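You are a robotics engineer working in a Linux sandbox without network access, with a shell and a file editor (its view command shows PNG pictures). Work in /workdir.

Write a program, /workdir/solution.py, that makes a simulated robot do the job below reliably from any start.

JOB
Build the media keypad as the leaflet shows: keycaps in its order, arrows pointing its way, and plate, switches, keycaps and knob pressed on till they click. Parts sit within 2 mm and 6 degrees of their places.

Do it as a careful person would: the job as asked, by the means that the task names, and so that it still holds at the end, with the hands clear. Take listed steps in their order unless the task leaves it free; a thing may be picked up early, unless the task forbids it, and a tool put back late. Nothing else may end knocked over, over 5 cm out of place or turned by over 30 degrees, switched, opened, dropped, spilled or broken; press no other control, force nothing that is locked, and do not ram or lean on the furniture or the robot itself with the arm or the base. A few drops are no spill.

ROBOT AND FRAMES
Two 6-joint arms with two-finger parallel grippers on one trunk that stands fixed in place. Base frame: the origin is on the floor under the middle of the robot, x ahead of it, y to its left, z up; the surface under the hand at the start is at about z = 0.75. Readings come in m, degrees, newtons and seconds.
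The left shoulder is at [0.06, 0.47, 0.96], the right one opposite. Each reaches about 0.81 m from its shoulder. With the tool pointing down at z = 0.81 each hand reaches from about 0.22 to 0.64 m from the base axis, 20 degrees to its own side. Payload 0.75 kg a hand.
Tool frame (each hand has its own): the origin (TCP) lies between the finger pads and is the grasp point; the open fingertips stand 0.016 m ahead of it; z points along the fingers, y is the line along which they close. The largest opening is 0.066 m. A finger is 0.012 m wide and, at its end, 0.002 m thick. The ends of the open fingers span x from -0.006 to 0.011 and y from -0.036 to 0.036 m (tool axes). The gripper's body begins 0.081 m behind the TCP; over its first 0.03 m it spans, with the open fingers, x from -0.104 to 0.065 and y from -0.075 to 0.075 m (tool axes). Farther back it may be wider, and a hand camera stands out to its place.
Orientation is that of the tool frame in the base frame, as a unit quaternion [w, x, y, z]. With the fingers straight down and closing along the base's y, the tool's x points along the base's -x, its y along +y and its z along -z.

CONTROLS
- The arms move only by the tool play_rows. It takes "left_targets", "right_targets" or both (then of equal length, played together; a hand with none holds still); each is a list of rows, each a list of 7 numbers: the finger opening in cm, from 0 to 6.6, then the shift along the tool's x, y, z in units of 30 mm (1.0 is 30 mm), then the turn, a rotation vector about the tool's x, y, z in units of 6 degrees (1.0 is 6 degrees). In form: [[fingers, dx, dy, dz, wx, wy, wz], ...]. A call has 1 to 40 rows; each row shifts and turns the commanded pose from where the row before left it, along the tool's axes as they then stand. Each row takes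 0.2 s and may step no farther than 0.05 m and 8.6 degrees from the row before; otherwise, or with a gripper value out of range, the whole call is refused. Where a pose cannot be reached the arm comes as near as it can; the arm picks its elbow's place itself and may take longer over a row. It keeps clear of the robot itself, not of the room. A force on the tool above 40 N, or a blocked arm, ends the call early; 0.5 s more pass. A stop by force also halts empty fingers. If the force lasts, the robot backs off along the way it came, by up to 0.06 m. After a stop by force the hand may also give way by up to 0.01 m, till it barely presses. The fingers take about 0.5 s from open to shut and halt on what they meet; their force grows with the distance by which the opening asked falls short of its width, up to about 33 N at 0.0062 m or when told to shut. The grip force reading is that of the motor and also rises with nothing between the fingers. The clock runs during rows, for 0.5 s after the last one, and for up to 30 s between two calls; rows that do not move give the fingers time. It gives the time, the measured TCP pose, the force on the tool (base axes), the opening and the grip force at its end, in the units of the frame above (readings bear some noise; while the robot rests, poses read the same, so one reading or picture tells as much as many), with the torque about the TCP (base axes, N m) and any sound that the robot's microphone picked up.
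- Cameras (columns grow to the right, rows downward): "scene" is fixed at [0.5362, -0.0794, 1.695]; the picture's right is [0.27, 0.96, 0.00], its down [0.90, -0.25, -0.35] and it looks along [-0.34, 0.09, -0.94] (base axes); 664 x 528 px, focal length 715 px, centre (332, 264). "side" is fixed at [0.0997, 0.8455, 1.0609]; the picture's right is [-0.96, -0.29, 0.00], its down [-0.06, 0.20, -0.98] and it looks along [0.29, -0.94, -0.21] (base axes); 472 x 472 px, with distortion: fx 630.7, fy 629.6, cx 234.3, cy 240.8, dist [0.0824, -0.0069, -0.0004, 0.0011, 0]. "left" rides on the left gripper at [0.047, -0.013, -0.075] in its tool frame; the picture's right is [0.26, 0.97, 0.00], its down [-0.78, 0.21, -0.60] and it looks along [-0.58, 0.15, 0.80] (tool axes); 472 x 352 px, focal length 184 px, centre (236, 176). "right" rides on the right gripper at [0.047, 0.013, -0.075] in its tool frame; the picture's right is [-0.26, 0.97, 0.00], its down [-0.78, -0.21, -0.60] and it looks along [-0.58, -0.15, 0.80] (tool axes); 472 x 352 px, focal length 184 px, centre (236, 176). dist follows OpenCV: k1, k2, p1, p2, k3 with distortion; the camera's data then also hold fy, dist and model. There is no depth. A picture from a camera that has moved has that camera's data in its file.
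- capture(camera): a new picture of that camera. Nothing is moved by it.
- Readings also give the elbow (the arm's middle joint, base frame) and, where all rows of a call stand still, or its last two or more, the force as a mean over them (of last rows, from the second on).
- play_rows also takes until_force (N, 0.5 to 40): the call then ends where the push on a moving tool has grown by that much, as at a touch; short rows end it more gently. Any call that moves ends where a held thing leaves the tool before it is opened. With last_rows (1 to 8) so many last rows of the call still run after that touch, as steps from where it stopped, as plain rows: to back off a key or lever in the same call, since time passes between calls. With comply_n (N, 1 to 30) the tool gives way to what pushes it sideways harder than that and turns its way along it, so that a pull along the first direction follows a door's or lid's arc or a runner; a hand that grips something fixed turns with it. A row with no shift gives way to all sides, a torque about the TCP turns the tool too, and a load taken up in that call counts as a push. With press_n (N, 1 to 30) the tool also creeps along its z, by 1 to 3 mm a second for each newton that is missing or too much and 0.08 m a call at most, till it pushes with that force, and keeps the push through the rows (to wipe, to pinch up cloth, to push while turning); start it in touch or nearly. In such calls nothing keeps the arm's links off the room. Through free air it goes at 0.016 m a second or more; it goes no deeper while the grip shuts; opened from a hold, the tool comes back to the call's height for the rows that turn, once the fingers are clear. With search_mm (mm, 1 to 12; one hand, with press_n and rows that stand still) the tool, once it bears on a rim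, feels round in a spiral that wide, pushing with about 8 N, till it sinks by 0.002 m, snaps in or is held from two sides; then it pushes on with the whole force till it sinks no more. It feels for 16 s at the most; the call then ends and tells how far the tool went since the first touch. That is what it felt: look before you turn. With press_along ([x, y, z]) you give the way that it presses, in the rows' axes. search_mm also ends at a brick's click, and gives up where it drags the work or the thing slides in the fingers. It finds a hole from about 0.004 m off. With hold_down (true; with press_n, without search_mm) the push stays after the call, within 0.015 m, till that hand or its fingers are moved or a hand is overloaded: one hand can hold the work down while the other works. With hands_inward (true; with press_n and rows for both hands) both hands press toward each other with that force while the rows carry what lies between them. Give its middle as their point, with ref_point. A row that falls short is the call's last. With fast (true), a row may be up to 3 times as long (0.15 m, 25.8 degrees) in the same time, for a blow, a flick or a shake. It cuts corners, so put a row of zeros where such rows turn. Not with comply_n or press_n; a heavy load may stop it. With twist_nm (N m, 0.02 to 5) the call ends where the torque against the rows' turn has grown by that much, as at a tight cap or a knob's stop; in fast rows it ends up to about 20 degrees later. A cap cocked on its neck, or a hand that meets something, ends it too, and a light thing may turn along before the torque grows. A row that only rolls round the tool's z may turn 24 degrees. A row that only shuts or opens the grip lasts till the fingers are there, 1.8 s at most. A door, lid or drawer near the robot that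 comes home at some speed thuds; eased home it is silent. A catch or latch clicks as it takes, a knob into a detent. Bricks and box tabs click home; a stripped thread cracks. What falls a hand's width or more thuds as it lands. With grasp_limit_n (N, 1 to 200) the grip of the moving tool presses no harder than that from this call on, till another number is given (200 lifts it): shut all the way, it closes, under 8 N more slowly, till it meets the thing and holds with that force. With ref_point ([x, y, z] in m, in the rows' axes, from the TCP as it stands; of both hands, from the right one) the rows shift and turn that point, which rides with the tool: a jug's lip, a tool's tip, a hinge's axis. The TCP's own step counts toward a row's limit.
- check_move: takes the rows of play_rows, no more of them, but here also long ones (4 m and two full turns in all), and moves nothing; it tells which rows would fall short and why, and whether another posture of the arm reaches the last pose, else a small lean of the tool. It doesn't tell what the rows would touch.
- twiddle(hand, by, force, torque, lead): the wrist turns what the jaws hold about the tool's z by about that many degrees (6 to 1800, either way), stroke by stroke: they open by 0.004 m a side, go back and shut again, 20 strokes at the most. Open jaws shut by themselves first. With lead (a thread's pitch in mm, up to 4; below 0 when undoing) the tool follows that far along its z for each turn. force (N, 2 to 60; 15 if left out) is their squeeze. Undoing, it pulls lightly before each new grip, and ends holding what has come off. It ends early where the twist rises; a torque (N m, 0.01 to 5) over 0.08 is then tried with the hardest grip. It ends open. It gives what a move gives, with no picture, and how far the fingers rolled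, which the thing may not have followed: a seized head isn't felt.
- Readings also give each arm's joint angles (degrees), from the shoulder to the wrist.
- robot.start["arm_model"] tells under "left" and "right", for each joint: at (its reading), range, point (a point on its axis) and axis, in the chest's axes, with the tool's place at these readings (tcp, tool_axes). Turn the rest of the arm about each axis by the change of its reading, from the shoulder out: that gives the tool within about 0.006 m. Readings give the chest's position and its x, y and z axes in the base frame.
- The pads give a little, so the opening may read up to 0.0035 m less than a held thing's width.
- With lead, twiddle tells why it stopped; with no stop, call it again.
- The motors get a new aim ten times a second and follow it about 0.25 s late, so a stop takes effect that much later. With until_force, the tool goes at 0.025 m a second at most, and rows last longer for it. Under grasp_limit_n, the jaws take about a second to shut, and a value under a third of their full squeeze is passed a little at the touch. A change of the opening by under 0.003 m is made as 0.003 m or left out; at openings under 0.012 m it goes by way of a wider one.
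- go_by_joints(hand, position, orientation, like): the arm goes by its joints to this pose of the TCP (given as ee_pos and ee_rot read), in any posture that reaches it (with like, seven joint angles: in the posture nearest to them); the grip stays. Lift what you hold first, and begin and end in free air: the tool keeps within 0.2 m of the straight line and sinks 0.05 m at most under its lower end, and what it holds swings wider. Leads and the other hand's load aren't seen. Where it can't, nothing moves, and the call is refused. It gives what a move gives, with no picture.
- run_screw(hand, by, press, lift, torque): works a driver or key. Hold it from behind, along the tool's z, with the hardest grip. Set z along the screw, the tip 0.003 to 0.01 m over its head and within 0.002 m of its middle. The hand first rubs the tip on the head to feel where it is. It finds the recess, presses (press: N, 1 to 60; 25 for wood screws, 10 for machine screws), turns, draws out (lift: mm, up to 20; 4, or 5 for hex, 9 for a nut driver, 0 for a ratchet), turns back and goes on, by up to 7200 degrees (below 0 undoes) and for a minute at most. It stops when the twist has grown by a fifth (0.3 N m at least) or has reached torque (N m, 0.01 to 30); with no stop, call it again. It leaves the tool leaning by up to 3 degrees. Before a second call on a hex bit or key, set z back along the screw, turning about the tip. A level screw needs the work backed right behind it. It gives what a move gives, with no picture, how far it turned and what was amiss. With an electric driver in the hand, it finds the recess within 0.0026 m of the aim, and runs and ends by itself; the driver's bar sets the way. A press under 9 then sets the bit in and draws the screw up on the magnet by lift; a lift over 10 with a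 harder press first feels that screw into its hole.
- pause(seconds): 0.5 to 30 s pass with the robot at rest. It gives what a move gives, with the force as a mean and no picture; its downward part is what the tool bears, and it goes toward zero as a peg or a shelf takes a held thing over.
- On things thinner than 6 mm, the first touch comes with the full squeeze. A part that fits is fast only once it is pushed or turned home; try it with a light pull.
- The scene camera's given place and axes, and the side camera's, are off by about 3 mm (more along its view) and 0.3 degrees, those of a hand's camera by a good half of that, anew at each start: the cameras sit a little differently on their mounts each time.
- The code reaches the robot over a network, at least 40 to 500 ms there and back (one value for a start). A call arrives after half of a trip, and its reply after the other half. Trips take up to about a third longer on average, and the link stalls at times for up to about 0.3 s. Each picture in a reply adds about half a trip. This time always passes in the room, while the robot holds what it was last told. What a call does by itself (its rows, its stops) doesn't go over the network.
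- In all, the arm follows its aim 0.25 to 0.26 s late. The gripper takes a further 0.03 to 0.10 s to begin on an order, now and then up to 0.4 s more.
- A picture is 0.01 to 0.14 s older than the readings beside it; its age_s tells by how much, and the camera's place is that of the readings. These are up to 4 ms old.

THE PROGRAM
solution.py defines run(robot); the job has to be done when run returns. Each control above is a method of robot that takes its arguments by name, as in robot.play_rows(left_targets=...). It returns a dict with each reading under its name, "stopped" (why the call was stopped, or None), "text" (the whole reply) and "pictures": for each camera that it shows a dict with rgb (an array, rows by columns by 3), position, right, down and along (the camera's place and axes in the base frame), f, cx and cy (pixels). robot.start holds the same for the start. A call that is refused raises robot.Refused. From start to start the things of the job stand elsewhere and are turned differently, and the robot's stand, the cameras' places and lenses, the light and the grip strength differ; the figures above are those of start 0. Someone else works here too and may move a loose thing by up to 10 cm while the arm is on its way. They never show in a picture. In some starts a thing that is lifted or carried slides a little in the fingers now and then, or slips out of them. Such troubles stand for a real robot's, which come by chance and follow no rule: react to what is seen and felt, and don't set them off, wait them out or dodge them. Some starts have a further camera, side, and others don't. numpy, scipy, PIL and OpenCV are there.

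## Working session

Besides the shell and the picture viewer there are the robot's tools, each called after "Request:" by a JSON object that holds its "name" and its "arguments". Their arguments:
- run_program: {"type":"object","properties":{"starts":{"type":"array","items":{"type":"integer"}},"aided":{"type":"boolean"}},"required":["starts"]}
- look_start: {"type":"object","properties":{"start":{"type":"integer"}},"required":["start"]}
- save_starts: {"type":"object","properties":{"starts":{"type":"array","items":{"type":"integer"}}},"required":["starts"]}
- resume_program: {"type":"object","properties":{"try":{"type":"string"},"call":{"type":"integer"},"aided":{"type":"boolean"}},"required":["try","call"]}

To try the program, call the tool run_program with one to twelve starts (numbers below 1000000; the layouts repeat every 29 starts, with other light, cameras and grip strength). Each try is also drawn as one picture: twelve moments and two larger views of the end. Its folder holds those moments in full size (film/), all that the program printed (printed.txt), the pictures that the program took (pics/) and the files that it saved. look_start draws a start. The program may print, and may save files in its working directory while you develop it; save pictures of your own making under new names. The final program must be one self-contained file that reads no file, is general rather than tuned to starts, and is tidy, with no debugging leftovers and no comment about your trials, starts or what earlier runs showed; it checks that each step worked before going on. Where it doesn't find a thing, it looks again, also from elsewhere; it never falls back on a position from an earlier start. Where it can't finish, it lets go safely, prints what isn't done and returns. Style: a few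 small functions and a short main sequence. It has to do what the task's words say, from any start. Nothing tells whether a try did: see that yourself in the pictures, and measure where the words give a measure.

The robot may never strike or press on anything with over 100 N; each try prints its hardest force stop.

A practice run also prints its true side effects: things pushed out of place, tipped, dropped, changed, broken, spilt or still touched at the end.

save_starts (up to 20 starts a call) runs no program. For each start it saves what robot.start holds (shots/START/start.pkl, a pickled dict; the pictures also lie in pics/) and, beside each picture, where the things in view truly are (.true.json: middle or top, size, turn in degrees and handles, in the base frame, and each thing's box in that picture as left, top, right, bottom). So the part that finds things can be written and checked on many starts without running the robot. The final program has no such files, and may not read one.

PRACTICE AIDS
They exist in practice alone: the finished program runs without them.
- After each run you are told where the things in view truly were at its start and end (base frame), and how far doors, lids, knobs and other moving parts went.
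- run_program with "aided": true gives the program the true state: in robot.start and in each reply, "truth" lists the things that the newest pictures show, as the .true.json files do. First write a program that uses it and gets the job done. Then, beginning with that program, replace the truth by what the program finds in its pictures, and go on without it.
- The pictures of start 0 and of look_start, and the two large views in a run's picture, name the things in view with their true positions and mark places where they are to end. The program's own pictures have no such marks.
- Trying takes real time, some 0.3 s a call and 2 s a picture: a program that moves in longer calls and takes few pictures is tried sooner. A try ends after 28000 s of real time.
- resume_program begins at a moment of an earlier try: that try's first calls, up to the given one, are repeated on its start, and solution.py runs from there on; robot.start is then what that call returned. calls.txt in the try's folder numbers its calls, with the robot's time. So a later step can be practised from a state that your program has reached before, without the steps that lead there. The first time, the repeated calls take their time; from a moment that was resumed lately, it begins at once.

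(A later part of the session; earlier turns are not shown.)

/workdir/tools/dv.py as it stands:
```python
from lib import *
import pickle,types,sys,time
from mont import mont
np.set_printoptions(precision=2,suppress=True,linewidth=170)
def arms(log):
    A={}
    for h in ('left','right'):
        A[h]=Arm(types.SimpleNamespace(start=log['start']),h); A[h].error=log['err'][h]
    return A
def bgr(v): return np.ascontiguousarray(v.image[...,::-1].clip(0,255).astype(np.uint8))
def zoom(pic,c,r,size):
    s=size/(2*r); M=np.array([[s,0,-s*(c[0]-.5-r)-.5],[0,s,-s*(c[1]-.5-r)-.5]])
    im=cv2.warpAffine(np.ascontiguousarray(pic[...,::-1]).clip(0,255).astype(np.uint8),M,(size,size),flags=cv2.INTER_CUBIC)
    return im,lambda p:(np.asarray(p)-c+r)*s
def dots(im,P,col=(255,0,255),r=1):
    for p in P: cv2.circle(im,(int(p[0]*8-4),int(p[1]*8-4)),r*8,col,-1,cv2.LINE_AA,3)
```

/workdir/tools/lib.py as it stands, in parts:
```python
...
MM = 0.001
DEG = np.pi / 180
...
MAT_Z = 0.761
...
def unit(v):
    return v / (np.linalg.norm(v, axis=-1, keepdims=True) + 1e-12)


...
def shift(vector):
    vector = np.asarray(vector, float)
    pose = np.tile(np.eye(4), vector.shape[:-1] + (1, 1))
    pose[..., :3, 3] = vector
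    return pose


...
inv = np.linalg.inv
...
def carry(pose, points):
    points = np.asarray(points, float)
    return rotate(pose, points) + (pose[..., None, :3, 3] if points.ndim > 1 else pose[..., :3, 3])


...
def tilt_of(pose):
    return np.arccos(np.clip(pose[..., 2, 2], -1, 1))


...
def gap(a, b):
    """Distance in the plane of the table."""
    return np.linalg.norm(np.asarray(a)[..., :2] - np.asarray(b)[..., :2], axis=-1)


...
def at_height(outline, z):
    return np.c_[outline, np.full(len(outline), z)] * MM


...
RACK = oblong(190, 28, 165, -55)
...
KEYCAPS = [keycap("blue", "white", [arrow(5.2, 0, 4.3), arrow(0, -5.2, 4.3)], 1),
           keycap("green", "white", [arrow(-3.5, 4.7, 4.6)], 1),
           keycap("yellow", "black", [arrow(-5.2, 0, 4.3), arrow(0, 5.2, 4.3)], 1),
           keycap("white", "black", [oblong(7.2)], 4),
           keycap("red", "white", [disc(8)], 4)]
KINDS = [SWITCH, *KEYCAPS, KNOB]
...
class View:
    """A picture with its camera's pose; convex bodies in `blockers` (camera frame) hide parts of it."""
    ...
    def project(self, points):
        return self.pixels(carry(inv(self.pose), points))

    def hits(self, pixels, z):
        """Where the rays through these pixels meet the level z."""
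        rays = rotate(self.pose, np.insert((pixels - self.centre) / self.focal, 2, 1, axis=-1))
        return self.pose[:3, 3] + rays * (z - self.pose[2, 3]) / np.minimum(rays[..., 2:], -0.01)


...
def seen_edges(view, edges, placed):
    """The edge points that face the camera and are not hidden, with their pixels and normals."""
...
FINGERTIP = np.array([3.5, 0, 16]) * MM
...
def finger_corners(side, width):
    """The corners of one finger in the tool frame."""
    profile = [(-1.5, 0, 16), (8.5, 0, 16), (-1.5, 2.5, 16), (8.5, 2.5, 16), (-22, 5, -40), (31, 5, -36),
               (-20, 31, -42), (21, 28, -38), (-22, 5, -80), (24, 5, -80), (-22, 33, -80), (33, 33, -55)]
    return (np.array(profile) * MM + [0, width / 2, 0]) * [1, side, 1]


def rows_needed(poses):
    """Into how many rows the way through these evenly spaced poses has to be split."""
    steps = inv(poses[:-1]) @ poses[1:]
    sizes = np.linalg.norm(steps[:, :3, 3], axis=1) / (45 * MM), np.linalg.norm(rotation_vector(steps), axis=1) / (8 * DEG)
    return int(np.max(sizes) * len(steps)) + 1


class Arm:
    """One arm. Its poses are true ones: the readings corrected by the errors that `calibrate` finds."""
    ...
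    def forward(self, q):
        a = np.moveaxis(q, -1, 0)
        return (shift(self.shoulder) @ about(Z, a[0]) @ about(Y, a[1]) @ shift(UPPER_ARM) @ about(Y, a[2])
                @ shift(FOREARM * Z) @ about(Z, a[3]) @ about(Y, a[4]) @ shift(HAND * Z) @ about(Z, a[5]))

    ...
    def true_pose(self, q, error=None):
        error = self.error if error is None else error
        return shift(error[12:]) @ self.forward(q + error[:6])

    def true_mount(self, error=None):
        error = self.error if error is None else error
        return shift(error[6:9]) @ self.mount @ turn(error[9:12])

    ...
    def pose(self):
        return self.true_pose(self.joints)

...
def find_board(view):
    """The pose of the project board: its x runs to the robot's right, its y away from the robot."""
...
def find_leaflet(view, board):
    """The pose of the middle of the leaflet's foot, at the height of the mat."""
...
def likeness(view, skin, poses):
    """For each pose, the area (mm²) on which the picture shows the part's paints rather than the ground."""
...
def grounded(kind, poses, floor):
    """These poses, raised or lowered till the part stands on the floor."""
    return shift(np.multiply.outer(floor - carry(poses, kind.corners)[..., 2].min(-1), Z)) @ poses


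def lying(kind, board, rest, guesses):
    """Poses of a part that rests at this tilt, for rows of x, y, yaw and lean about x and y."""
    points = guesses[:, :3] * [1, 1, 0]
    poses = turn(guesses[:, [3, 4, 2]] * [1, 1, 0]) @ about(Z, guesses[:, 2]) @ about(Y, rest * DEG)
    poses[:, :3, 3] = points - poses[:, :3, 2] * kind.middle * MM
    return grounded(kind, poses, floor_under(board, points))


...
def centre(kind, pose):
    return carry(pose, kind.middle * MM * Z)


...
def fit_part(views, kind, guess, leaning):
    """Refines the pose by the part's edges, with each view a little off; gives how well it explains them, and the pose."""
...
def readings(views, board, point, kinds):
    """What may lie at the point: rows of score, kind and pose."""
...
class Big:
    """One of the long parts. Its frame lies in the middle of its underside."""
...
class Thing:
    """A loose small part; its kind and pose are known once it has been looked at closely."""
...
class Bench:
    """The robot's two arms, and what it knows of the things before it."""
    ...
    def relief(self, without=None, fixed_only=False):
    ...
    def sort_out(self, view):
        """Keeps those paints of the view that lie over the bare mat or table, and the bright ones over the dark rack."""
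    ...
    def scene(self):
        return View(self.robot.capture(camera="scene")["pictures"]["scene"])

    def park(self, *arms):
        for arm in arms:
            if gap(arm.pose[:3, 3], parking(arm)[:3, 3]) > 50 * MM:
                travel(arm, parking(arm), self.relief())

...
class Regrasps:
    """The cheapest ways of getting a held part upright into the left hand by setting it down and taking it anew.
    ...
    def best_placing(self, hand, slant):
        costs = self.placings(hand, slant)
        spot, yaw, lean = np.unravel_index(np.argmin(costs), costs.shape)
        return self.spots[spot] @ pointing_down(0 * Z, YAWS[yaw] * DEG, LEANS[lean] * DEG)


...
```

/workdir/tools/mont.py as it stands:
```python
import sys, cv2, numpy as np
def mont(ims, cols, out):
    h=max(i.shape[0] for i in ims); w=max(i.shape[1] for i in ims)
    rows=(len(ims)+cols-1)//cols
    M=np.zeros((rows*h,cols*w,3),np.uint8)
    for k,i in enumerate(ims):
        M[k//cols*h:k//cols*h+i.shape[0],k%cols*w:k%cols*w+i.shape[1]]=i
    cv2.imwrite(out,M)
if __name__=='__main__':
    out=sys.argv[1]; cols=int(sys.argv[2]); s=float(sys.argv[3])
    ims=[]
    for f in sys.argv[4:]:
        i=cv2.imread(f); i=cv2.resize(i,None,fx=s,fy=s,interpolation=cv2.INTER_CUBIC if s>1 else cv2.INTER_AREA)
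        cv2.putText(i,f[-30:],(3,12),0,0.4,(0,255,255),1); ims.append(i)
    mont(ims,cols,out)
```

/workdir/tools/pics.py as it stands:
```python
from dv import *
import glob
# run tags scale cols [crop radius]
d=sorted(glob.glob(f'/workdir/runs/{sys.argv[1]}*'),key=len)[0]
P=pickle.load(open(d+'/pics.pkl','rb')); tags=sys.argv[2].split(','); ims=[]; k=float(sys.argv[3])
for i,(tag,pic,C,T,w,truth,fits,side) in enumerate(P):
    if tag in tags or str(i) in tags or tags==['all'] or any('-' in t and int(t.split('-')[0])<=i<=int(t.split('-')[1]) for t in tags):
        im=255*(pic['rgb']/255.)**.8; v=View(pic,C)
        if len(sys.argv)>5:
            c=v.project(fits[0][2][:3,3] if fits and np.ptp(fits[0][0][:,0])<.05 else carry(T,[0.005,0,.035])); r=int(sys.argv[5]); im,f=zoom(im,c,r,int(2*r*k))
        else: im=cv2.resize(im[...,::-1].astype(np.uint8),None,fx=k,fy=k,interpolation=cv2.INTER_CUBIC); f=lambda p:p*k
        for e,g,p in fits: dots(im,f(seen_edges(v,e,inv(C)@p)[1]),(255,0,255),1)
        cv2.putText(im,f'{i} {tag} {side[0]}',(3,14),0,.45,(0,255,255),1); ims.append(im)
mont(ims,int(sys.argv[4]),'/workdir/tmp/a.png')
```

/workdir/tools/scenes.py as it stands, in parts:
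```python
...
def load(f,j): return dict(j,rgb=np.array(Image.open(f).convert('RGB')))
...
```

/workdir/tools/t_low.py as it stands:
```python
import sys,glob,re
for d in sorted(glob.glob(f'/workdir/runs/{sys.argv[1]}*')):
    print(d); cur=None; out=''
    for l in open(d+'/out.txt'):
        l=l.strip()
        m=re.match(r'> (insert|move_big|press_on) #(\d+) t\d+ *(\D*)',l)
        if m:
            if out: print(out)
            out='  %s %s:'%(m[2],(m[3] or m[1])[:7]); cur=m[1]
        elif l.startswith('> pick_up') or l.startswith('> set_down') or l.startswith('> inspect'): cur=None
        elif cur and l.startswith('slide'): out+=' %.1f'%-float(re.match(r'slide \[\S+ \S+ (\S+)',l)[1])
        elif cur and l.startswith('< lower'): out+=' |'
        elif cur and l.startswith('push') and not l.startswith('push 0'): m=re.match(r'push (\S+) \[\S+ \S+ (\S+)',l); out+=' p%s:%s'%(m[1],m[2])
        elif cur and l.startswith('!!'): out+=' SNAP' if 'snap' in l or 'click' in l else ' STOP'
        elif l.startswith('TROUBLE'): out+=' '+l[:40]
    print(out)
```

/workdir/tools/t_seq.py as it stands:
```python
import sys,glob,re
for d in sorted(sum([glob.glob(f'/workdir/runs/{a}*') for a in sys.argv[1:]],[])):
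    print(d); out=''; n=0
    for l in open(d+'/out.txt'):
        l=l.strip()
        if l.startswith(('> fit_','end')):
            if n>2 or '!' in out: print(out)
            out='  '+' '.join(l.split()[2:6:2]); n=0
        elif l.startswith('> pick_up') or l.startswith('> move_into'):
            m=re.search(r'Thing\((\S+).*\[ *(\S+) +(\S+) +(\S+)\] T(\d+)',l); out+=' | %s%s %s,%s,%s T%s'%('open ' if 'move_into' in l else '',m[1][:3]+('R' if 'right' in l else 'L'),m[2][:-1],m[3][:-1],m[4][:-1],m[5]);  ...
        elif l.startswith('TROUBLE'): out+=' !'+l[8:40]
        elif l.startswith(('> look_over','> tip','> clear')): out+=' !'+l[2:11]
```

```bash
cd /workdir/tools && python3 pics.py 044_start12 9,11,13,17,18,20 1 3; grep -n "^11[0-9]\|^18[0-9]" ../runs/044_start12/calls.txt | cut -c1-160 | head; ls ../runs/044_start12; python3 - <<'E'
import pickle
P=pickle.load(open('/workdir/runs/044_start12/pics.pkl','rb'))
for i in (9,10,11,13,15,17,18,19,20):
    print(i,P[i][0],[(t['name'][-7:],t.get('centre'),t.get('yaw'),{k:v for k,v in t.items() if k not in('name','centre','yaw','box','boxes')}) for t in P[i][5] or [] if 'plate' in t['name'] ])
E
```

```text
110:110 141.1 s play_rows
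111:111 142.6 s play_rows
112:112 143.7 s play_rows
113:113 147.4 s play_rows
114:114 148.6 s play_rows
115:115 149.8 s play_rows
116:116 150.9 s play_rows
117:117 155.9 s play_rows
118:118 156.8 s go_by_joints
119:119 156.8 s capture
calls.txt
ck100.pkl
ck125.pkl
ck191.pkl
ck239.pkl
ck285.pkl
ck348.pkl
ck45.pkl
film
film.png
out.txt
pics
pics.pkl
printed.txt
solution.py
9 measure_big [('h plate', [0.345, 0.305, 0.771], -90.0, {'size': [0.16, 0.046, 0.005], 'tilt': 0, 'foot_top_z': [0.769, 0.774]})]
10 scene [('h plate', [0.392, 0.194, 0.763], -162.0, {'size': [0.16, 0.046, 0.005], 'tilt': 180, 'foot_top_z': [0.761, 0.766]})]
11 find_big [('h plate', [0.392, 0.194, 0.763], -162.0, {'size': [0.16, 0.046, 0.005], 'tilt': 180, 'foot_top_z': [0.761, 0.766]})]
13 measure_big [('h plate', [0.392, 0.194, 0.763], -162.0, {'size': [0.16, 0.046, 0.005], 'tilt': 180, 'foot_top_z': [0.761, 0.766]})]
15 measure_big [('h plate', [0.345, 0.305, 0.771], 90.0, {'size': [0.16, 0.046, 0.005], 'tilt': 180, 'foot_top_z': [0.769, 0.774]})]
17 lay_down [('h plate', [0.408, 0.134, 0.794], -165.0, {'size': [0.16, 0.046, 0.005], 'tilt': 180, 'foot_top_z': [0.791, 0.796]})]
18 measure_big [('h plate', [0.409, 0.133, 0.784], -165.0, {'size': [0.16, 0.046, 0.005], 'tilt': 180, 'foot_top_z': [0.782, 0.787]})]
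19 scene [('h plate', [0.409, 0.133, 0.784], -165.0, {'size': [0.16, 0.046, 0.005], 'tilt': 180, 'foot_top_z': [0.782, 0.787]})]
20 measure_big [('h plate', [0.409, 0.133, 0.784], -165.0, {'size': [0.16, 0.046, 0.005], 'tilt': 180, 'foot_top_z': [0.782, 0.787]})]
```

View /workdir/tmp/a.png

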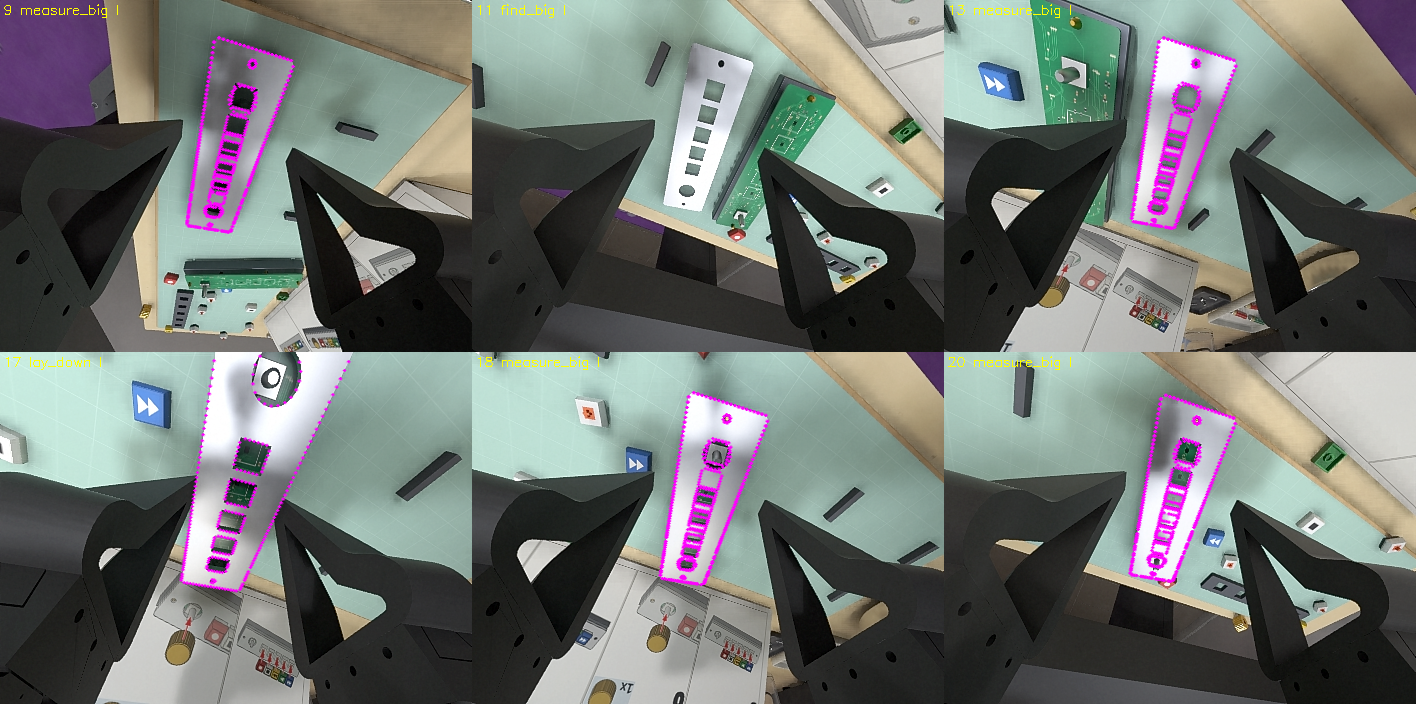

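```bash
cd /workdir && python3 tools/t_low.py 044_start13; awk '/> fit_small/{n++} n==1' runs/044_start13/out.txt | awk '/> pick_up/{p=1} p' | grep -v "^ *pic" | head -64 | cut -c1-150
```

```text
/workdir/runs/044_start13
  45 circuit: 1.5 2.0 6.7 | 0.8 0.6 |
  81 plate k: -1.4 1.9 4.3 | 2.4 3.9 | 2.0 4.2 | -0.6 1.0 |
  133 left : 1.5 p14:0.2 p20:0.6 SNAP p26:1.4
  172 insert: 0.7 5.1 | 1.2 5.1 | SNAP STOP TROUBLE the switch is not in the left ha STOP
  253 insert: 6.4 8.5 | TROUBLE the switch has turned in the fin
  330 insert: 4.1 6.8 | 3.2 6.9 | STOP -4.6 -0.9 | STOP TROUBLE the left arm was stopped: stoppe TROUBLE the switch is not in the left ha TROUBLE the switch is not in the left ha TROUBLE the switch is not in the left ha
  > pick_up #162 t258  left Thing(switch [361. -18. 768.] T0)
   reach_for pic17 q0.55 [0.3 -0.3 0.0 -0.2 0.2 -0.7]
   settle 1 [0.6 0.7 0.6 -0.2 0.1 -0.1]
   slide [0.6 0.4 -1.4 -0.0 0.1 -0.1] F [ 0.7 -1.9  3.1]
   width 0.0142
   measure_held pic18 q0.58 [-0.1 0.6 -0.6 2.5 0.1 0.4]
  > insert #172 t274 
   measure_held pic19 q0.52 [-0.1 -0.3 -0.3 -1.2 0.3 0.4]
   line_up pic19 q0.72 [-0.9 0.8 0.2 0.0 0.0 -0.0]
   > lower #176 t280 left 5
    settle 5 [-1.8 -1.6 -0.8 0.3 -0.2 -0.0]
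    slide [0.6 0.8 -0.7 -0.1 -0.0 -0.0] F [-2.1  2.3  3.8]
    slide [-3.8 -2.6 -5.1 0.6 -0.9 -0.0] F [0.2 0.2 4.8]
   < lower [ 3.3 -3.   4.2]
   measure_held pic20 q0.50 [0.0 -0.2 -0.1 -1.0 -0.1 -0.2]
   line_up pic20 q0.75 [-0.5 0.3 -0.9 0.1 0.2 0.0]
   > lower #185 t294 left 5
    settle 5 [-1.4 -0.5 1.0 0.2 0.2 -0.1]
    slide [-0.4 -0.0 -1.2 0.1 -0.2 0.0] F [-12.1  11.1   4.7]
    slide [-0.3 0.1 -5.1 0.1 -0.2 0.0] F [-5.6  5.7  9.6]
   < lower [-0.3 -0.   4.1]
   !! 193 ['heard: snap'] None [-6.1, 9.2, 0.8]
   !! 194 ['left hand out of reach, approached as far as the arm can: row 11 (row 11: joint 6 at its end (1 is at the shoulder); short by 0.002 m and 
   TROUBLE the switch is not in the left hand as it should be
 > recover #195 t323 
  > free_hands #195 t323 
   !! 197 ['left hand out of reach, approached as far as the arm can: row 1 (row 1: joint 6 at its end (1 is at the shoulder); short by 0.001 m and 7.
  > survey #198 t327 
  < [ 345. -211.]yel [ 384. -169.]yel [ 290. -200.]red [ 411. -236.]blu [ 298. -106.]whi [295. -16.]gre [410. -60.]whi [311. -73.]whi [ 438. -192.]whi
```

```bash
cd /workdir && python3 tools/t_seq.py 044_start2 044_start18 044_start5 044_start3 044_start9 044_start15 044_start19| cut -c1-520; grep -B12 -A1 "TROUBLE" runs/044_start22/out.txt | cut -c1-150
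```

```text
/workdir/runs/044_start15
  #175 switch | swiL 511,183,757 T102 | swiL 369,164,769 T72 | swiL 377,103,768 T0
/workdir/runs/044_start18
  #106 switch | swiR 359,-60,768 T0 !the switch is no longer where it
  #288 switch | swiR 459,-139,757 T0 | swiL 334,63,768 T0 !the left arm was stopped: stoppe
  #559 white | whiR 400,-162,755 T179 | whiR 289,-103,766 T179 | whiR 291,-107,766 T179 | whiR 290,-107,766 T179 | whiR 290,-106,766 T179 | whiR 292,-106,766 T179 | whiR 290,-106,766 T179 | whiR 290,-105,766 T179 | whiL 309,-6,766 T179 | whiL 390,315,766 T179 | whiL 389,294,766 T179 | whiL 390,294,766 T179 !the white keycap would not come 
  #867 white | whiL 391,295,766 T179 | whiL 390,288,766 T179 | whiL 390,412,766 T179 !the white keycap is not in the l
  #949 white | whiL 390,412,766 T179 | whiL 392,317,766 T177 | whiL 390,298,770 T100 | whiL 334,50,766 T0
/workdir/runs/044_start19
/workdir/runs/044_start2
  #117 switch | swiR 347,-160,757 T102 | swiL 390,0,769 T73 | swiL 325,163,768 T0
  #201 switch | swiR 283,-108,758 T103 | swiL 391,1,769 T73 | swiL 326,163,768 T0
  #290 switch | swiL 282,-12,757 T102 | swiL 384,174,769 T73 | swiL 326,162,768 T0
  #410 switch | swiR 502,-45,768 T0 | swiL 391,48,768 T0 | swiL 385,175,768 T0
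  #491 blue | bluR 271,-66,755 T179 | bluR 346,-108,769 T98 | bluL 393,82,766 T179 | bluL 450,408,770 T101 !the blue keycap is not in the le
/workdir/runs/044_start22
  #155 switch | open swiL 254,84,757 T102 | swiL 330,184,769 T104 | swiL 310,170,768 T0
  #469 green !the left arm was stopped: stoppe
  #475 green | greR 282,-212,755 T179 | greR 313,-140,770 T114 | greL 375,46,766 T1
  #676 red | redR 365,-217,755 T179 | redR 310,-139,770 T101 | redL 375,44,766 T0
/workdir/runs/044_start3
  #110 switch | swiR 464,-44,758 T102 | swiL 416,-11,769 T72 | swiL 404,96,768 T0
  #196 switch | swiR 255,-117,758 T145 | swiL 374,-26,769 T102 | swiL 404,101,768 T0
  #280 switch | swiR 417,-125,758 T103 | swiL 329,-3,769 T73 | swiL 403,97,768 T0
/workdir/runs/044_start5
/workdir/runs/044_start9
  #472 yellow | yelR 371,-256,755 T179 | yelR 309,-158,770 T128 | yelR 275,-133,770 T101 | yelR 276,-187,770 T111 | yelL 368,31,766 T0
    settle 2 [0.1 0.5 0.8 -0.2 0.1 0.0]
    slide [0.1 -0.2 -0.6 0.0 0.0 -0.1] F [-1.1  1.9  2.4]
    slide [-0.8 -0.2 -1.9 0.0 -0.1 -0.1] F [ 0.5 -0.3  2.9]
   < lower [0.8 0.1 0.9]
   push 14 [0.5 0.5 1.5 0.0 0.0 -0.1] F [ 2.8 -2.7  9.3]
   push 20 [0.4 0.5 1.6 0.0 0.0 -0.1] F [-3.1  2.3 13.9]
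   !! 466 ['heard: snap'] None [-4.0, 3.2, 17.8]
   push 26 [0.2 0.6 2.4 0.0 0.0 -0.1] F [-4.   3.2 17.8]
   push 0 [0.4 0.2 2.5 -0.1 0.2 -0.2] F [-2.6  2.7 -4.2]
 > fit_small #469 t694  green keycap -35.050
  > inspect #469 t694  Thing(None [ 282. -216.  756.])
   !! 470 [] stopped in row 13 (left hand): the force on the tool passed its limit at 40 N (the readings are from after the stop); the commanded pose 
   TROUBLE the left arm was stopped: stopped in row 13 (left hand): the force on the tool passed its limit at 40 N (the readings are from after the st
 > recover #470 t697 
```

```bash
cd /workdir && grep "!! 470" runs/044_start22/out.txt; ls runs/044_start22/film; cat > tools/t_ck.py <<'E'
from dv import *
def restore(name):
    S = pickle.load(open('/workdir/runs/' + name, 'rb')); b = Bench.__new__(Bench)
    n=int(name.split('start')[1].split('/')[0].split('_')[0]); b.robot=types.SimpleNamespace(start=pickle.load(open(f'/workdir/shots/{n}/start.pkl','rb')))
    b.arms = b.left, b.right = Arm.__new__(Arm), Arm.__new__(Arm)
    for a, d in zip(b.arms, S['arms']): vars(a).update(d); a.robot = b.robot; a.part = None
    b.board, b.leaflet = S['board'], S['leaflet']; parts = b.circuit, b.plate, b.keypad = [Big(**d) for d in S['parts']]; b.big = [p for p in parts if p.name in S['big']]
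    b.loose = [Thing(p, q, None if k is None else KINDS[k], T) for p, q, k, T in S['loose']]
    return b
E
cd tools; python3 - <<'E'
from t_ck import *
b=restore('044_start22/ck469.pkl'); a=b.left
print(a.joints/DEG, a.pose[:3,3])
def play(aims):
    path=[a.aim]
    for aim in aims: path += list(np.linspace(path[-1], aim, rows_needed(a.forward(np.linspace(path[-1], aim, 9))) + 1)[1:])
    for i,q in enumerate(path[:22]): print(i,(q/DEG).round(),a.true_pose(q)[:3,3].round(3))
a.play=play; a.swing=lambda q:None
b.park(a)
E
```

```text
   !! 470 [] stopped in row 13 (left hand): the force on the tool passed its limit at 40 N (the readings are from after the stop); the commanded pose is now the measured one [-8.4, -1.0, -1.7]
00_0s.png
01_43s.png
02_83s.png
03_132s.png
04_204s.png
05_297s.png
06_457s.png
07_594s.png
08_704s.png
09_870s.png
10_1017s.png
11_1239s.png
[-38.61  41.2   71.43   0.49  68.2  -56.29] [0.46 0.14 0.83]
0 [-39.  39.  70.   1.  69. -56.] [0.46 0.13 0.86]
1 [-34.  37.  72.   1.  69. -54.] [0.48 0.17 0.87]
2 [-30.  34.  75.   1.  70. -52.] [0.5  0.21 0.88]
3 [-25.  31.  77.   1.  70. -50.] [0.51 0.26 0.89]
4 [-20.  29.  79.   1.  71. -49.] [0.51 0.3  0.91]
5 [-16.  26.  81.   1.  71. -47.] [0.51 0.34 0.92]
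6 [-11.  23.  84.   0.  72. -45.] [0.51 0.38 0.93]
7 [ -6.  21.  86.   0.  73. -43.] [0.51 0.42 0.94]
8 [ -2.  18.  88.   0.  73. -41.] [0.49 0.45 0.95]
9 [  3.  15.  90.   0.  74. -39.] [0.48 0.49 0.96]
10 [  8.  12.  93.   0.  74. -37.] [0.47 0.52 0.96]
11 [ 12.  10.  95.   0.  75. -35.] [0.45 0.55 0.97]
12 [ 17.   7.  97.   0.  75. -33.] [0.43 0.58 0.98]
13 [ 21.   4. 100.   0.  76. -31.] [0.4  0.61 0.98]
14 [ 26.   2. 102.   0.  76. -29.] [0.38 0.63 0.99]
15 [ 31.  -1. 104.   0.  77. -27.] [0.35 0.65 1.  ]
16 [ 35.  -4. 106.   0.  77. -26.] [0.33 0.66 1.  ]
17 [ 40.  -7. 109.   0.  78. -24.] [0.3  0.68 1.  ]
18 [ 45.  -9. 111.  -0.  79. -22.] [0.27 0.69 1.01]
19 [ 49. -12. 113.  -0.  79. -20.] [0.24 0.69 1.01]
20 [ 54. -15. 115.  -0.  80. -18.] [0.21 0.69 1.01]
21 [ 59. -17. 118.  -0.  80. -16.] [0.19 0.69 1.01]
```

```bash
cd /workdir && awk '/fit_small.*white/{n++} n==1' runs/044_start18/out.txt | sed -n '14,52p' | cut -c1-150
```

```text
  > inspect #578 t847  Thing(white keycap [ 289. -105.  770.])
   pic88 white  0.48 T179 | white  0.47 T179 | white  0.43 T100 | white  0.42 T99 | white  0.39 T124
   pic89 white  0.45 T99 | white  0.45 T99 | white  0.45 T179 | white  0.45 T179 | white  0.41 T150
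   pic90 white  0.44 T179 | white  0.43 T179 | white  0.34 T100 | white  0.34 T100 | white  0.34 T159
  < Thing(white keycap [ 289. -103.  766.] T179) True
  > choose_grasp #590 t862  Thing(white keycap [ 289. -103.  766.] T179) 3
  < choose_grasp right [17.8 -0.0 -4.3 -68.9 0.0 166.3] 6.228
  > pick_up #590 t862  right Thing(white keycap [ 289. -103.  766.] T179)
   reach_for pic91 q0.35 [2.1 -0.2 0.0 -0.0 0.2 -0.2]
   settle 2 [0.7 -0.1 0.3 -0.4 0.1 -0.1]
   slide [-0.9 0.5 -0.3 -0.3 0.1 -0.0] F [-4.9 -7.3  8.3]
   width 0.0166
   measure_held pic92 q0.37 [0.1 -0.2 -0.8 -0.2 -3.8 0.2]
  > set_down #600 t878  right
   settle 2 [0.3 0.0 -0.7 -0.4 0.0 -0.2]
   slide [-0.8 -0.8 -1.6 0.2 -0.3 -0.3] F [-4.7 -8.8 10.8]
  < set_down Thing(white keycap [ 289. -105.  770.])
  > inspect #608 t893  Thing(white keycap [ 289. -105.  770.])
   pic94 white  0.86 T179 | white  0.86 T179 | white  0.75 T176 | white  0.74 T172 | white  0.72 T101
  < Thing(white keycap [ 291. -107.  766.] T179) True
  > choose_grasp #614 t900  Thing(white keycap [ 291. -107.  766.] T179) 6
  < choose_grasp right [-0.0 -12.0 -6.6 -27.4 27.4 86.9] 6.325
  > pick_up #614 t900  right Thing(white keycap [ 291. -107.  766.] T179)
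   reach_for pic95 q0.47 [0.4 -0.6 -0.0 -0.2 0.0 0.6]
   settle 1 [0.3 -0.4 -0.2 -0.1 0.1 0.2]
   slide [0.3 0.5 0.2 -0.2 0.2 -0.2] F [-4.6 -5.6  5.2]
   width 0.017
   measure_held pic96 q0.44 [-0.1 1.5 -0.4 2.7 0.0 0.0]
  > set_down #623 t916  right
   settle 1 [0.1 -0.5 0.2 0.2 0.1 -0.4]
   slide [0.7 -0.3 -0.2 0.3 -0.0 -0.3] F [-3.  -6.3  4.3]
  < set_down Thing(white keycap [ 289. -105.  770.])
  > inspect #630 t929  Thing(white keycap [ 289. -105.  770.])
   pic98 white  0.88 T179 | white  0.87 T179 | white  0.71 T175 | white  0.71 T99 | white  0.70 T99
  < Thing(white keycap [ 290. -107.  766.] T179) True
  > choose_grasp #636 t936  Thing(white keycap [ 290. -107.  766.] T179) 9
  < choose_grasp right [12.0 -0.0 -6.6 -54.1 0.0 171.7] 6.230
  > pick_up #636 t936  right Thing(white keycap [ 290. -107.  766.] T179)
   reach_for pic99 q0.50 [0.2 0.8 -0.0 0.0 -0.1 0.2]
```

```bash
cd /workdir/tools && python3 - <<'E'
from dv import *
import glob
ims=[cv2.imread(f) for f in ['/workdir/runs/044_start22/film/08_704s.png']+[sorted(glob.glob(f'/workdir/shots/{n}/pics/*scene.png'))[0] for n in (22,8,15,29)]]
print([i.shape for i in ims])
mont([cv2.resize(i,(600,478)) for i in ims[:4]],2,'/workdir/tmp/a.png')
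import json,collections
C=collections.defaultdict(list)
for n in range(40):
    T=[t for f in glob.glob(f'/workdir/shots/{n}/pics/*.true.json') for t in (lambda j:j if isinstance(j,list) else j.get('things',j))(json.load(open(f)))]
    for t in T:
        if t.get('size',[0,0,0])[2]>.05: C[t['name']].append((n,t.get('centre'),t['size']))
for k,v in C.items(): print(k,len(v),v[:3])
E
```

```text
[(400, 640, 3), (528, 664, 3), (528, 664, 3), (528, 664, 3), (528, 664, 3)]
leaflet 120 [(0, [0.568, 0.06, 0.883], [0.42, 0.193, 0.265]), (0, [0.568, 0.06, 0.883], [0.42, 0.193, 0.265]), (0, [0.568, 0.06, 0.883], [0.42, 0.193, 0.265])]
```

View /workdir/tmp/a.png

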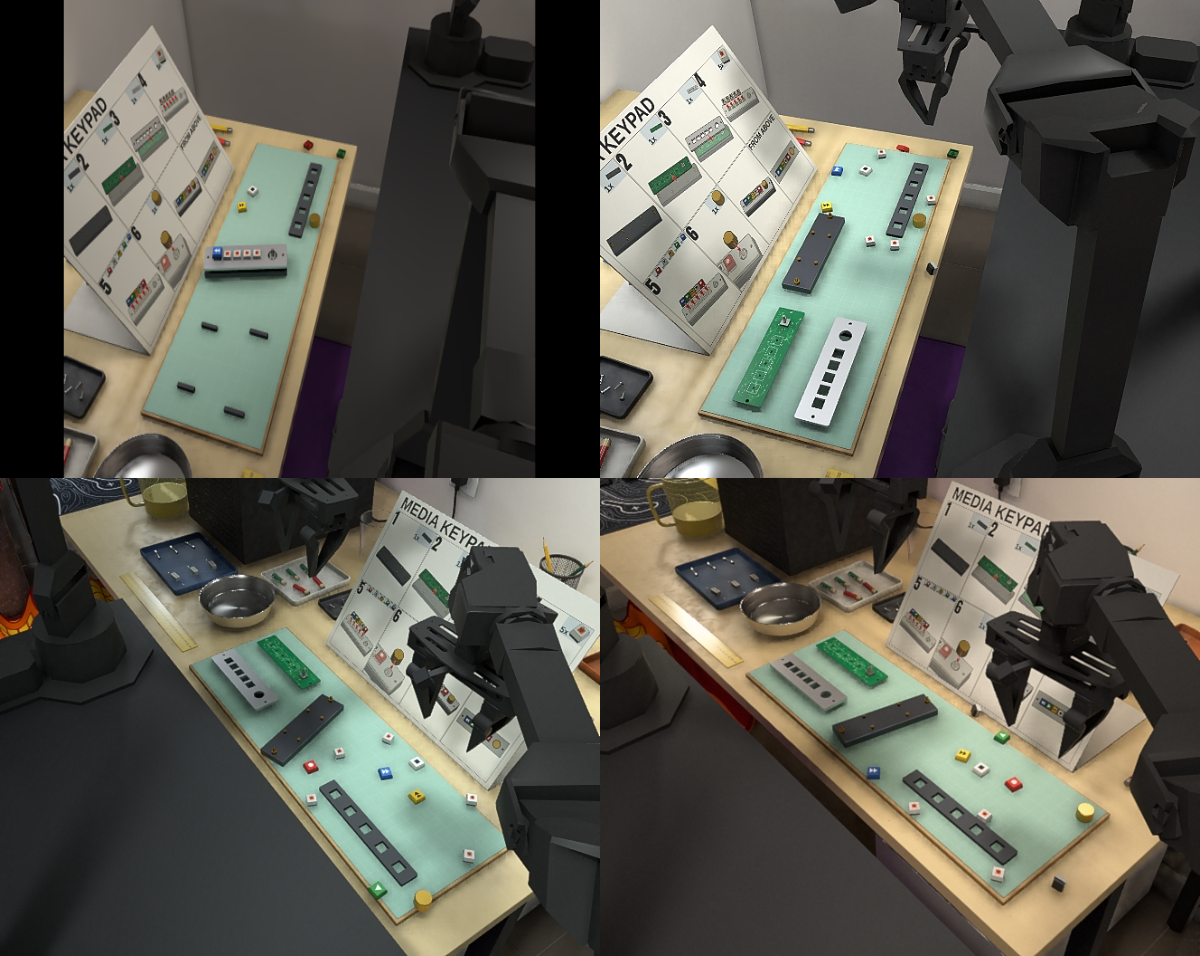

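```bash
cd /workdir/tools && python3 - <<'E'
from dv import *
for n,pts in ((8,[(250,92),(190,50),(335,55),(152,35)]),(15,[(790-600,573-478),(722-600,540-478),(880-600,530-478),(690-600,535-478)])):
    st=pickle.load(open(f'/workdir/shots/{n}/start.pkl','rb')); v=View(st['pictures']['scene'])
    B,q=find_board(v); L=find_leaflet(v,B)
    P=v.hits(np.array(pts)*664/600,.75); print(n,L[:3,3],P[:,:2].round(3).tolist(),(carry(inv(L),P)[:,:2]/MM).round().tolist())
E
python3 pics.py 044_start18 88-97 3 5 45
```

```text
8 [0.47 0.16 0.76] [[0.485, 0.678], [0.458, 0.921], [0.737, 0.708], [0.412, 1.043]] [[-518.0, 19.0], [-762.0, -4.0], [-545.0, 272.0], [-884.0, -49.0]]
15 [0.52 0.22 0.76] [[0.543, 0.762], [0.512, 0.994], [0.82, 0.799], [0.468, 1.066]] [[-546.0, 19.0], [-779.0, -12.0], [-584.0, 296.0], [-851.0, -56.0]]
```

View /workdir/tmp/a.png

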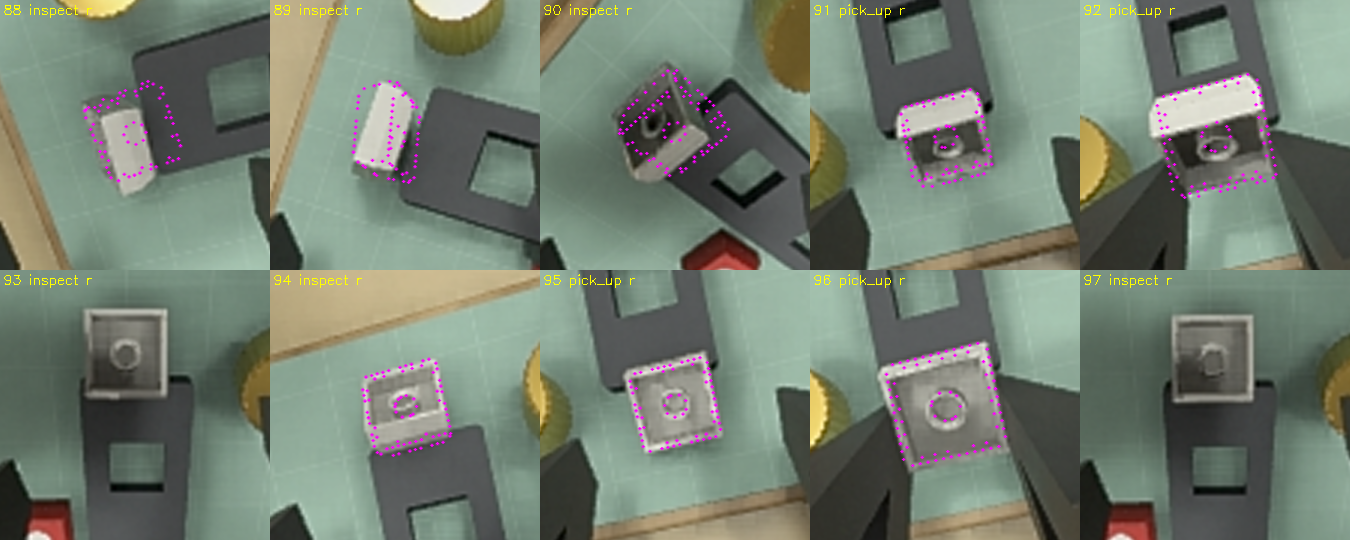

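```bash
cd /workdir/tools && python3 - <<'E'
from t_ck import *
b=restore('044_start18/ck559.pkl'); P=pickle.load(open('/workdir/runs/044_start18/pics.pkl','rb'))
kind=KEYCAPS[3]; b.loose=[t for t in b.loose if gap(t.point,[.398,-.162])>.02]
def truth(i,p): 
    T=[t for t in P[i][5] if 'keycap' in t['name']]; t=min(T,key=lambda t:gap(t['centre'],p)); return t['centre'],t['tilt'],t['yaw']
for i,(tag,pic,C,T,w,tr,fits,side) in enumerate(P):
    if i>=85 and tag=='pick_up' and w<.02 and fits and fits[0][0].shape==kind.edges.shape:
        held=inv(T)@fits[-1][2]; slant=np.arctan2(held[0,2],-held[2,2])/DEG; arm=b.left if side=='left' else b.right
        tool=Regrasps(b,kind,b.relief()).best_placing(b.arms.index(arm),slant)
        pose=grounded(kind, shift(tool[:3, 3] - centre(kind, tool @ held)) @ tool @ held, MAT_Z)
        print(i,side,'slant %.0f lean %.0f tilt %.0f'%(slant,180-tilt_of(tool)/DEG,tilt_of(pose)/DEG),'topdir',pose[:2,2],'tooldir',tool[:2,2],(centre(kind,pose)/MM).round(1),'tips',(carry(inv(held),FINGERTIP)/MM).round(1),truth(min(i+1,len(P)-1),centre(kind,pose)))
print(carry(b.board,at_height(RACK,0)).round(4).tolist())
E
```

```text
86 right slant 140 lean 35 tilt 105 topdir [0.   0.97] tooldir [0.   0.57] [ 289.4 -104.6  769.7] tips [ 0.4 -0.5  4.5] ([0.287, -0.107, 0.77], 107, 90.0)
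92 right slant -139 lean 35 tilt 104 topdir [0.01 0.97] tooldir [0.   0.57] [ 289.4 -104.6  769.6] tips [4.3 0.2 5.4] ([0.287, -0.107, 0.768], 152, -90.0)
96 right slant -142 lean 35 tilt 107 topdir [0.01 0.95] tooldir [0.   0.57] [ 289.4 -104.6  769.8] tips [ 0.1 -0.2  5.2] ([0.286, -0.107, 0.768], 151, 91.0)
100 right slant -141 lean 35 tilt 106 topdir [0.01 0.96] tooldir [0.   0.57] [ 289.4 -104.6  769.8] tips [-0.3  0.2  4.6] ([0.286, -0.106, 0.769], 150, -90.0)
104 right slant -142 lean 35 tilt 107 topdir [0.01 0.96] tooldir [0.   0.57] [ 289.4 -104.6  769.8] tips [-0.9  0.2  3.9] ([0.288, -0.106, 0.769], 150, 89.0)
108 right slant 140 lean 35 tilt 105 topdir [0.   0.97] tooldir [0.   0.57] [ 289.4 -104.6  769.7] tips [ 0.  -1.8  6.2] ([0.287, -0.105, 0.769], 147, -91.0)
113 right slant 142 lean 35 tilt 107 topdir [0.   0.95] tooldir [0.   0.57] [ 289.4 -104.6  769.8] tips [ 0.1 -1.4  6.4] ([0.286, -0.105, 0.769], 146, 90.0)
118 right slant -132 lean 25 tilt 107 topdir [-0.96  0.01] tooldir [-0.42  0.  ] [308.1  -5.1 769.9] tips [-0.   0.3  5.7] ([0.305, -0.005, 0.769], 147, 0.0)
122 left slant -158 lean 50 tilt 108 topdir [-0.   -0.95] tooldir [-0.   -0.77] [390.2 311.9 770. ] tips [ 0.2 -0.1  6.1] ([0.386, 0.315, 0.769], 140, -90.0)
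126 left slant 142 lean 35 tilt 107 topdir [0.01 0.96] tooldir [0.   0.57] [390.2 297.5 769.8] tips [ 1.  -0.5  3.7] ([0.385, 0.294, 0.769], 146, -90.0)
132 left slant -134 lean 30 tilt 104 topdir [0.01 0.97] tooldir [0.  0.5] [390.2 297.5 769.7] tips [ 0.3 -0.4  3.7] ([0.385, 0.294, 0.769], 144, 90.0)
138 left slant 138 lean 35 tilt 103 topdir [0.02 0.97] tooldir [0.   0.57] [390.2 297.5 769.7] tips [-3.8 -0.9  6.9] ([0.387, 0.296, 0.769], 139, -91.0)
145 left slant 133 lean 30 tilt 103 topdir [0.   0.97] tooldir [0.  0.5] [390.2 297.5 769.7] tips [-1.3  1.3  0.6] ([0.385, 0.289, 0.765], 180, 90.0)
149 left slant -141 lean 35 tilt 106 topdir [ 0.01 -0.96] tooldir [-0.   -0.57] [390.4 411.9 769.8] tips [-0.4 -0.3  2.9] ([0.385, 0.413, 0.77], 127, 90.0)
161 left slant 147 lean 40 tilt 107 topdir [-0.   -0.95] tooldir [-0.   -0.64] [390.2 311.9 769.9] tips [ 6.1 -0.   5.9] ([0.386, 0.317, 0.765], 180, -90.0)
166 left slant 133 lean 30 tilt 103 topdir [0.01 0.97] tooldir [0.  0.5] [390.2 297.5 769.7] tips [-0.2 -0.3  4.2] ([0.385, 0.297, 0.77], 107, -91.0)
170 left slant -54 lean 45 tilt 9 topdir [-0.08 -0.14] tooldir [-0.35 -0.61] [332.7  45.9 766.9] tips [-4.5 -0.3  4.3] ([0.33, 0.05, 0.765], 0, -120.0)
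174 left slant -1 lean 0 tilt 1 topdir [-0.02 -0.01] tooldir [-0.  0.] [344.8 117.8 765.8] tips [-0.4  0.5  1.8] ([0.302, 0.173, 0.797], 0, -137.0)
179 left slant -2 lean 0 tilt 2 topdir [-0.03 -0.02] tooldir [-0.  0.] [344.8 117.8 766. ] tips [ 0.4 -0.4  2.7] ([0.299, 0.174, 0.797], 0, -136.0)
[[0.2758, 0.09, 0.761], [0.2754, -0.1, 0.761], [0.3034, -0.1001, 0.761], [0.3038, 0.0899, 0.761]]
```

```bash
cd /workdir/tools && cat > t_ins.py <<'E'
from dv import *
import glob,re
def cases(pats):
    for d in sorted(sum([glob.glob(f'/workdir/runs/{a}*') for a in pats],[])):
        P=pickle.load(open(d+'/pics.pkl','rb')); cur=None; ck=None
        for l in open(d+'/out.txt'):
            l=l.strip()
            m=re.match(r'> fit_\w+ #(\d+)',l)
            if m: ck=m[1]
            m=re.match(r'> inspect #(\d+).*Thing\((.*?) \[(.*)\]',l)
            if m: cur=dict(d=d,ck=ck,call=m[1],kind=m[2],point=np.array(m[3].split(),float)*MM,pics=[],P=P)
            elif cur and re.match(r'pic\d+',l): cur['pics'].append(int(re.match(r'pic(\d+)',l)[1]))
            elif cur and l.startswith('< Thing'):
                m=re.match(r'< Thing\((.*?) \[(.*)\](?: T(\d+))?\) (\w+)',l)
                if cur['pics']:
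                    cur['pics']=sorted(set([cur['pics'][0]-1]+cur['pics'])); cur['read']=(m[1],int(m[3] or -1),m[4]); cur['at']=np.array(m[2].split(),float)*MM
                    T=[t for i in cur['pics'] for t in P[i][5] or [] if any(k in t['name'] for k in('keycap','key switch','knob'))]
                    if T: cur['true']=min(T,key=lambda t:gap(t['centre'],cur['at'])); yield cur
                cur=None
def wrong(c,name,tilt,at):
    t=c['true']; tt=t['tilt']
    return gap(t['centre'],at)>.012 or abs(tt-tilt)>12 or name.split()[-1] not in t['name']
if __name__=='__main__':
    n=0
    for c in cases(sys.argv[1:]):
        n+=1
        if wrong(c,*c['read'][:2],c['at']): print(c['d'][14:],c['call'],c['pics'],c['kind'][:6],c['read'],'true',c['true']['name'][-6:],c['true']['tilt'],'off %.0f'%(gap(c['true']['centre'],c['at'])/MM))
    print(n)
E
python3 t_ins.py 040 041 044
```

```text
041_start10 165 [18, 19] None ('None', -1, 'False') true switch 147 off 294
041_start10 707 [105, 106, 107, 108] white  ('white keycap', 179, 'True') true keycap 119 off 9
044_start13 455 [61, 62] switch ('switch', -1, 'False') true switch 0 off 31
044_start18 578 [87, 88, 89, 90] white  ('white keycap', 179, 'True') true keycap 107 off 4
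044_start18 608 [93, 94] white  ('white keycap', 179, 'True') true keycap 152 off 4
044_start18 630 [97, 98] white  ('white keycap', 179, 'True') true keycap 151 off 4
044_start18 655 [101, 102] white  ('white keycap', 179, 'True') true keycap 150 off 4
044_start18 677 [105, 106] white  ('white keycap', 179, 'True') true keycap 150 off 4
044_start18 699 [109, 110, 111] white  ('white keycap', 179, 'True') true keycap 147 off 3
044_start18 724 [114, 115, 116] white  ('white keycap', 179, 'True') true keycap 146 off 4
044_start18 754 [119, 120] white  ('white keycap', 179, 'True') true keycap 147 off 4
044_start18 779 [123, 124] white  ('white keycap', 179, 'True') true keycap 140 off 4
044_start18 803 [127, 128, 129, 130] white  ('white keycap', 179, 'True') true keycap 146 off 4
044_start18 832 [133, 134, 135, 136] white  ('white keycap', 179, 'True') true keycap 144 off 5
044_start18 867 [140, 141, 142, 143] None ('white keycap', 179, 'True') true keycap 139 off 4
044_start18 920 [150, 151, 152, 153] white  ('white keycap', 179, 'True') true keycap 127 off 5
044_start18 949 [156, 157, 158, 159] None ('white keycap', 179, 'True') true keycap 90 off 5
044_start2 144 [14, 15] switch ('switch', 73, 'True') true switch 73 off 13
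044_start2 170 [18, 19] switch ('switch', 0, 'True') true switch 0 off 13
044_start2 235 [29, 30] switch ('switch', 73, 'True') true switch 73 off 12
044_start2 264 [33, 34] switch ('switch', 0, 'True') true switch 0 off 13
044_start2 290 [38, 39] None ('switch', 102, 'True') true switch 104 off 12
044_start2 315 [42, 43] switch ('switch', 73, 'True') true switch 73 off 13
044_start2 341 [46, 47] switch ('switch', 0, 'True') true switch 0 off 13
044_start2 410 [56, 57] None ('switch', 0, 'True') true switch 0 off 12
044_start2 460 [64, 65] switch ('switch', 0, 'True') true switch 0 off 14
044_start2 550 [79, 80] blue k ('blue keycap', 179, 'True') true keycap 180 off 13
044_start2 581 [83, 84, 85] blue k ('blue keycap', 101, 'True') true keycap 107 off 15
044_start2 607 [88, 89] None ('blue keycap', 100, 'True') true keycap 107 off 16
044_start2 632 [92, 93] blue k ('blue keycap', 0, 'True') true keycap 0 off 13
044_start2 692 [101, 102] green  ('green keycap', 0, 'True') true keycap 0 off 13
044_start2 739 [108, 109] None ('yellow keycap', 0, 'True') true keycap 0 off 12
044_start2 800 [117, 118] white  ('white keycap', 0, 'True') true keycap 0 off 12
044_start2 879 [126, 127] red ke ('red keycap', 0, 'True') true keycap 0 off 13
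044_start2 936 [133, 134] knob ('knob', 1, 'True') true d knob 0 off 13
464
```

```bash
cd /workdir/tools && cat > t_ins2.py <<'E'
from t_ins import *
from t_ck import restore
import lib
def views_of(c):
    b=restore(c['d'][14:]+'/ck%s.pkl'%c['ck']); V=[]
    for i in c['pics']:
        tag,pic,C,T,w,tr,fits,side=c['P'][i]; a=b.left if side=='left' else b.right
        V.append(b.sort_out(View(pic,C,[carry(inv(a.true_mount()),finger_corners(s,w)) for s in (-1,1)])))
    return b,V
if __name__=='__main__':
    ims=[]
    for c in cases(['044_start18','041_start10']):
        if c['true']['tilt'] in range(80,170) and 'keycap' in c['true']['name']:
            b,V=views_of(c); kind=KEYCAPS[3]; t=c['true']; F=[]
            for yaw in np.arange(4)*90:
                for d in (-2,0,2):
                    g=lying(kind,b.board,t['tilt'],np.array([[*c['at'][:2],(t['yaw']+yaw)*DEG,0,0]]))[0]; g=shift(d*MM*unit(g[:3,2]*[1,1,0]))@g
                    F.append(fit_part(V,kind,g,True))
            s,p=max(F,key=lambda f:f[0]); R=sorted(readings(V,b.board,c['point'],[kind]),key=lambda r:-r[0])
            q=lambda p:np.mean([likeness(v,kind.skin,p[None])[0] for v in V])/700
            print(c['call'],'true T',t['tilt'],'seeded %.2f T%d paints %.2f'%(s+.17,tilt_of(p)/DEG,q(p)),'| found %.2f T%d paints %.2f'%(R[0][0],tilt_of(R[0][2])/DEG,q(R[0][2])))
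            if len(ims)<24:
              for v in V[:2]:
                for src in (v.image,255*v.shares[...,[5,7,6]]):
                    im,f=zoom(src,v.project(c['at']),35,210); dots(im,f(seen_edges(v,kind.edges,inv(v.pose)@p)[1])); ims.append(im)
    mont(ims,8,'/workdir/tmp/a.png')
E
python3 t_ins2.py
```

```text
707 true T 119 seeded 0.76 T119 paints 0.21 | found 0.46 T179 paints 0.21
772 true T 130 seeded 0.85 T126 paints 0.25 | found 0.69 T127 paints 0.25
804 true T 107 seeded 0.84 T106 paints 0.22 | found 0.60 T99 paints 0.20
578 true T 107 seeded 0.68 T105 paints 0.20 | found 0.68 T100 paints 0.19
608 true T 152 seeded 0.97 T146 paints 0.35 | found 0.87 T179 paints 0.38
630 true T 151 seeded 0.99 T144 paints 0.35 | found 0.88 T179 paints 0.37
655 true T 150 seeded 0.94 T143 paints 0.35 | found 0.84 T179 paints 0.38
677 true T 150 seeded 0.95 T148 paints 0.36 | found 0.86 T179 paints 0.37
699 true T 147 seeded 0.93 T140 paints 0.39 | found 0.89 T179 paints 0.38
724 true T 146 seeded 0.96 T142 paints 0.38 | found 0.88 T179 paints 0.38
754 true T 147 seeded 0.99 T139 paints 0.39 | found 0.86 T179 paints 0.39
779 true T 140 seeded 0.69 T137 paints 0.21 | found 0.65 T179 paints 0.21
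803 true T 146 seeded 0.69 T138 paints 0.25 | found 0.62 T179 paints 0.24
832 true T 144 seeded 0.73 T146 paints 0.23 | found 0.64 T179 paints 0.23
867 true T 139 seeded 0.63 T132 paints 0.17 | found 0.49 T179 paints 0.16
920 true T 127 seeded 0.63 T124 paints 0.16 | found 0.47 T179 paints 0.16
949 true T 90 seeded 0.58 T94 paints 0.19 | found 0.34 T179 paints 0.12
1007 true T 107 seeded 0.65 T103 paints 0.15 | found 0.58 T100 paints 0.14
```

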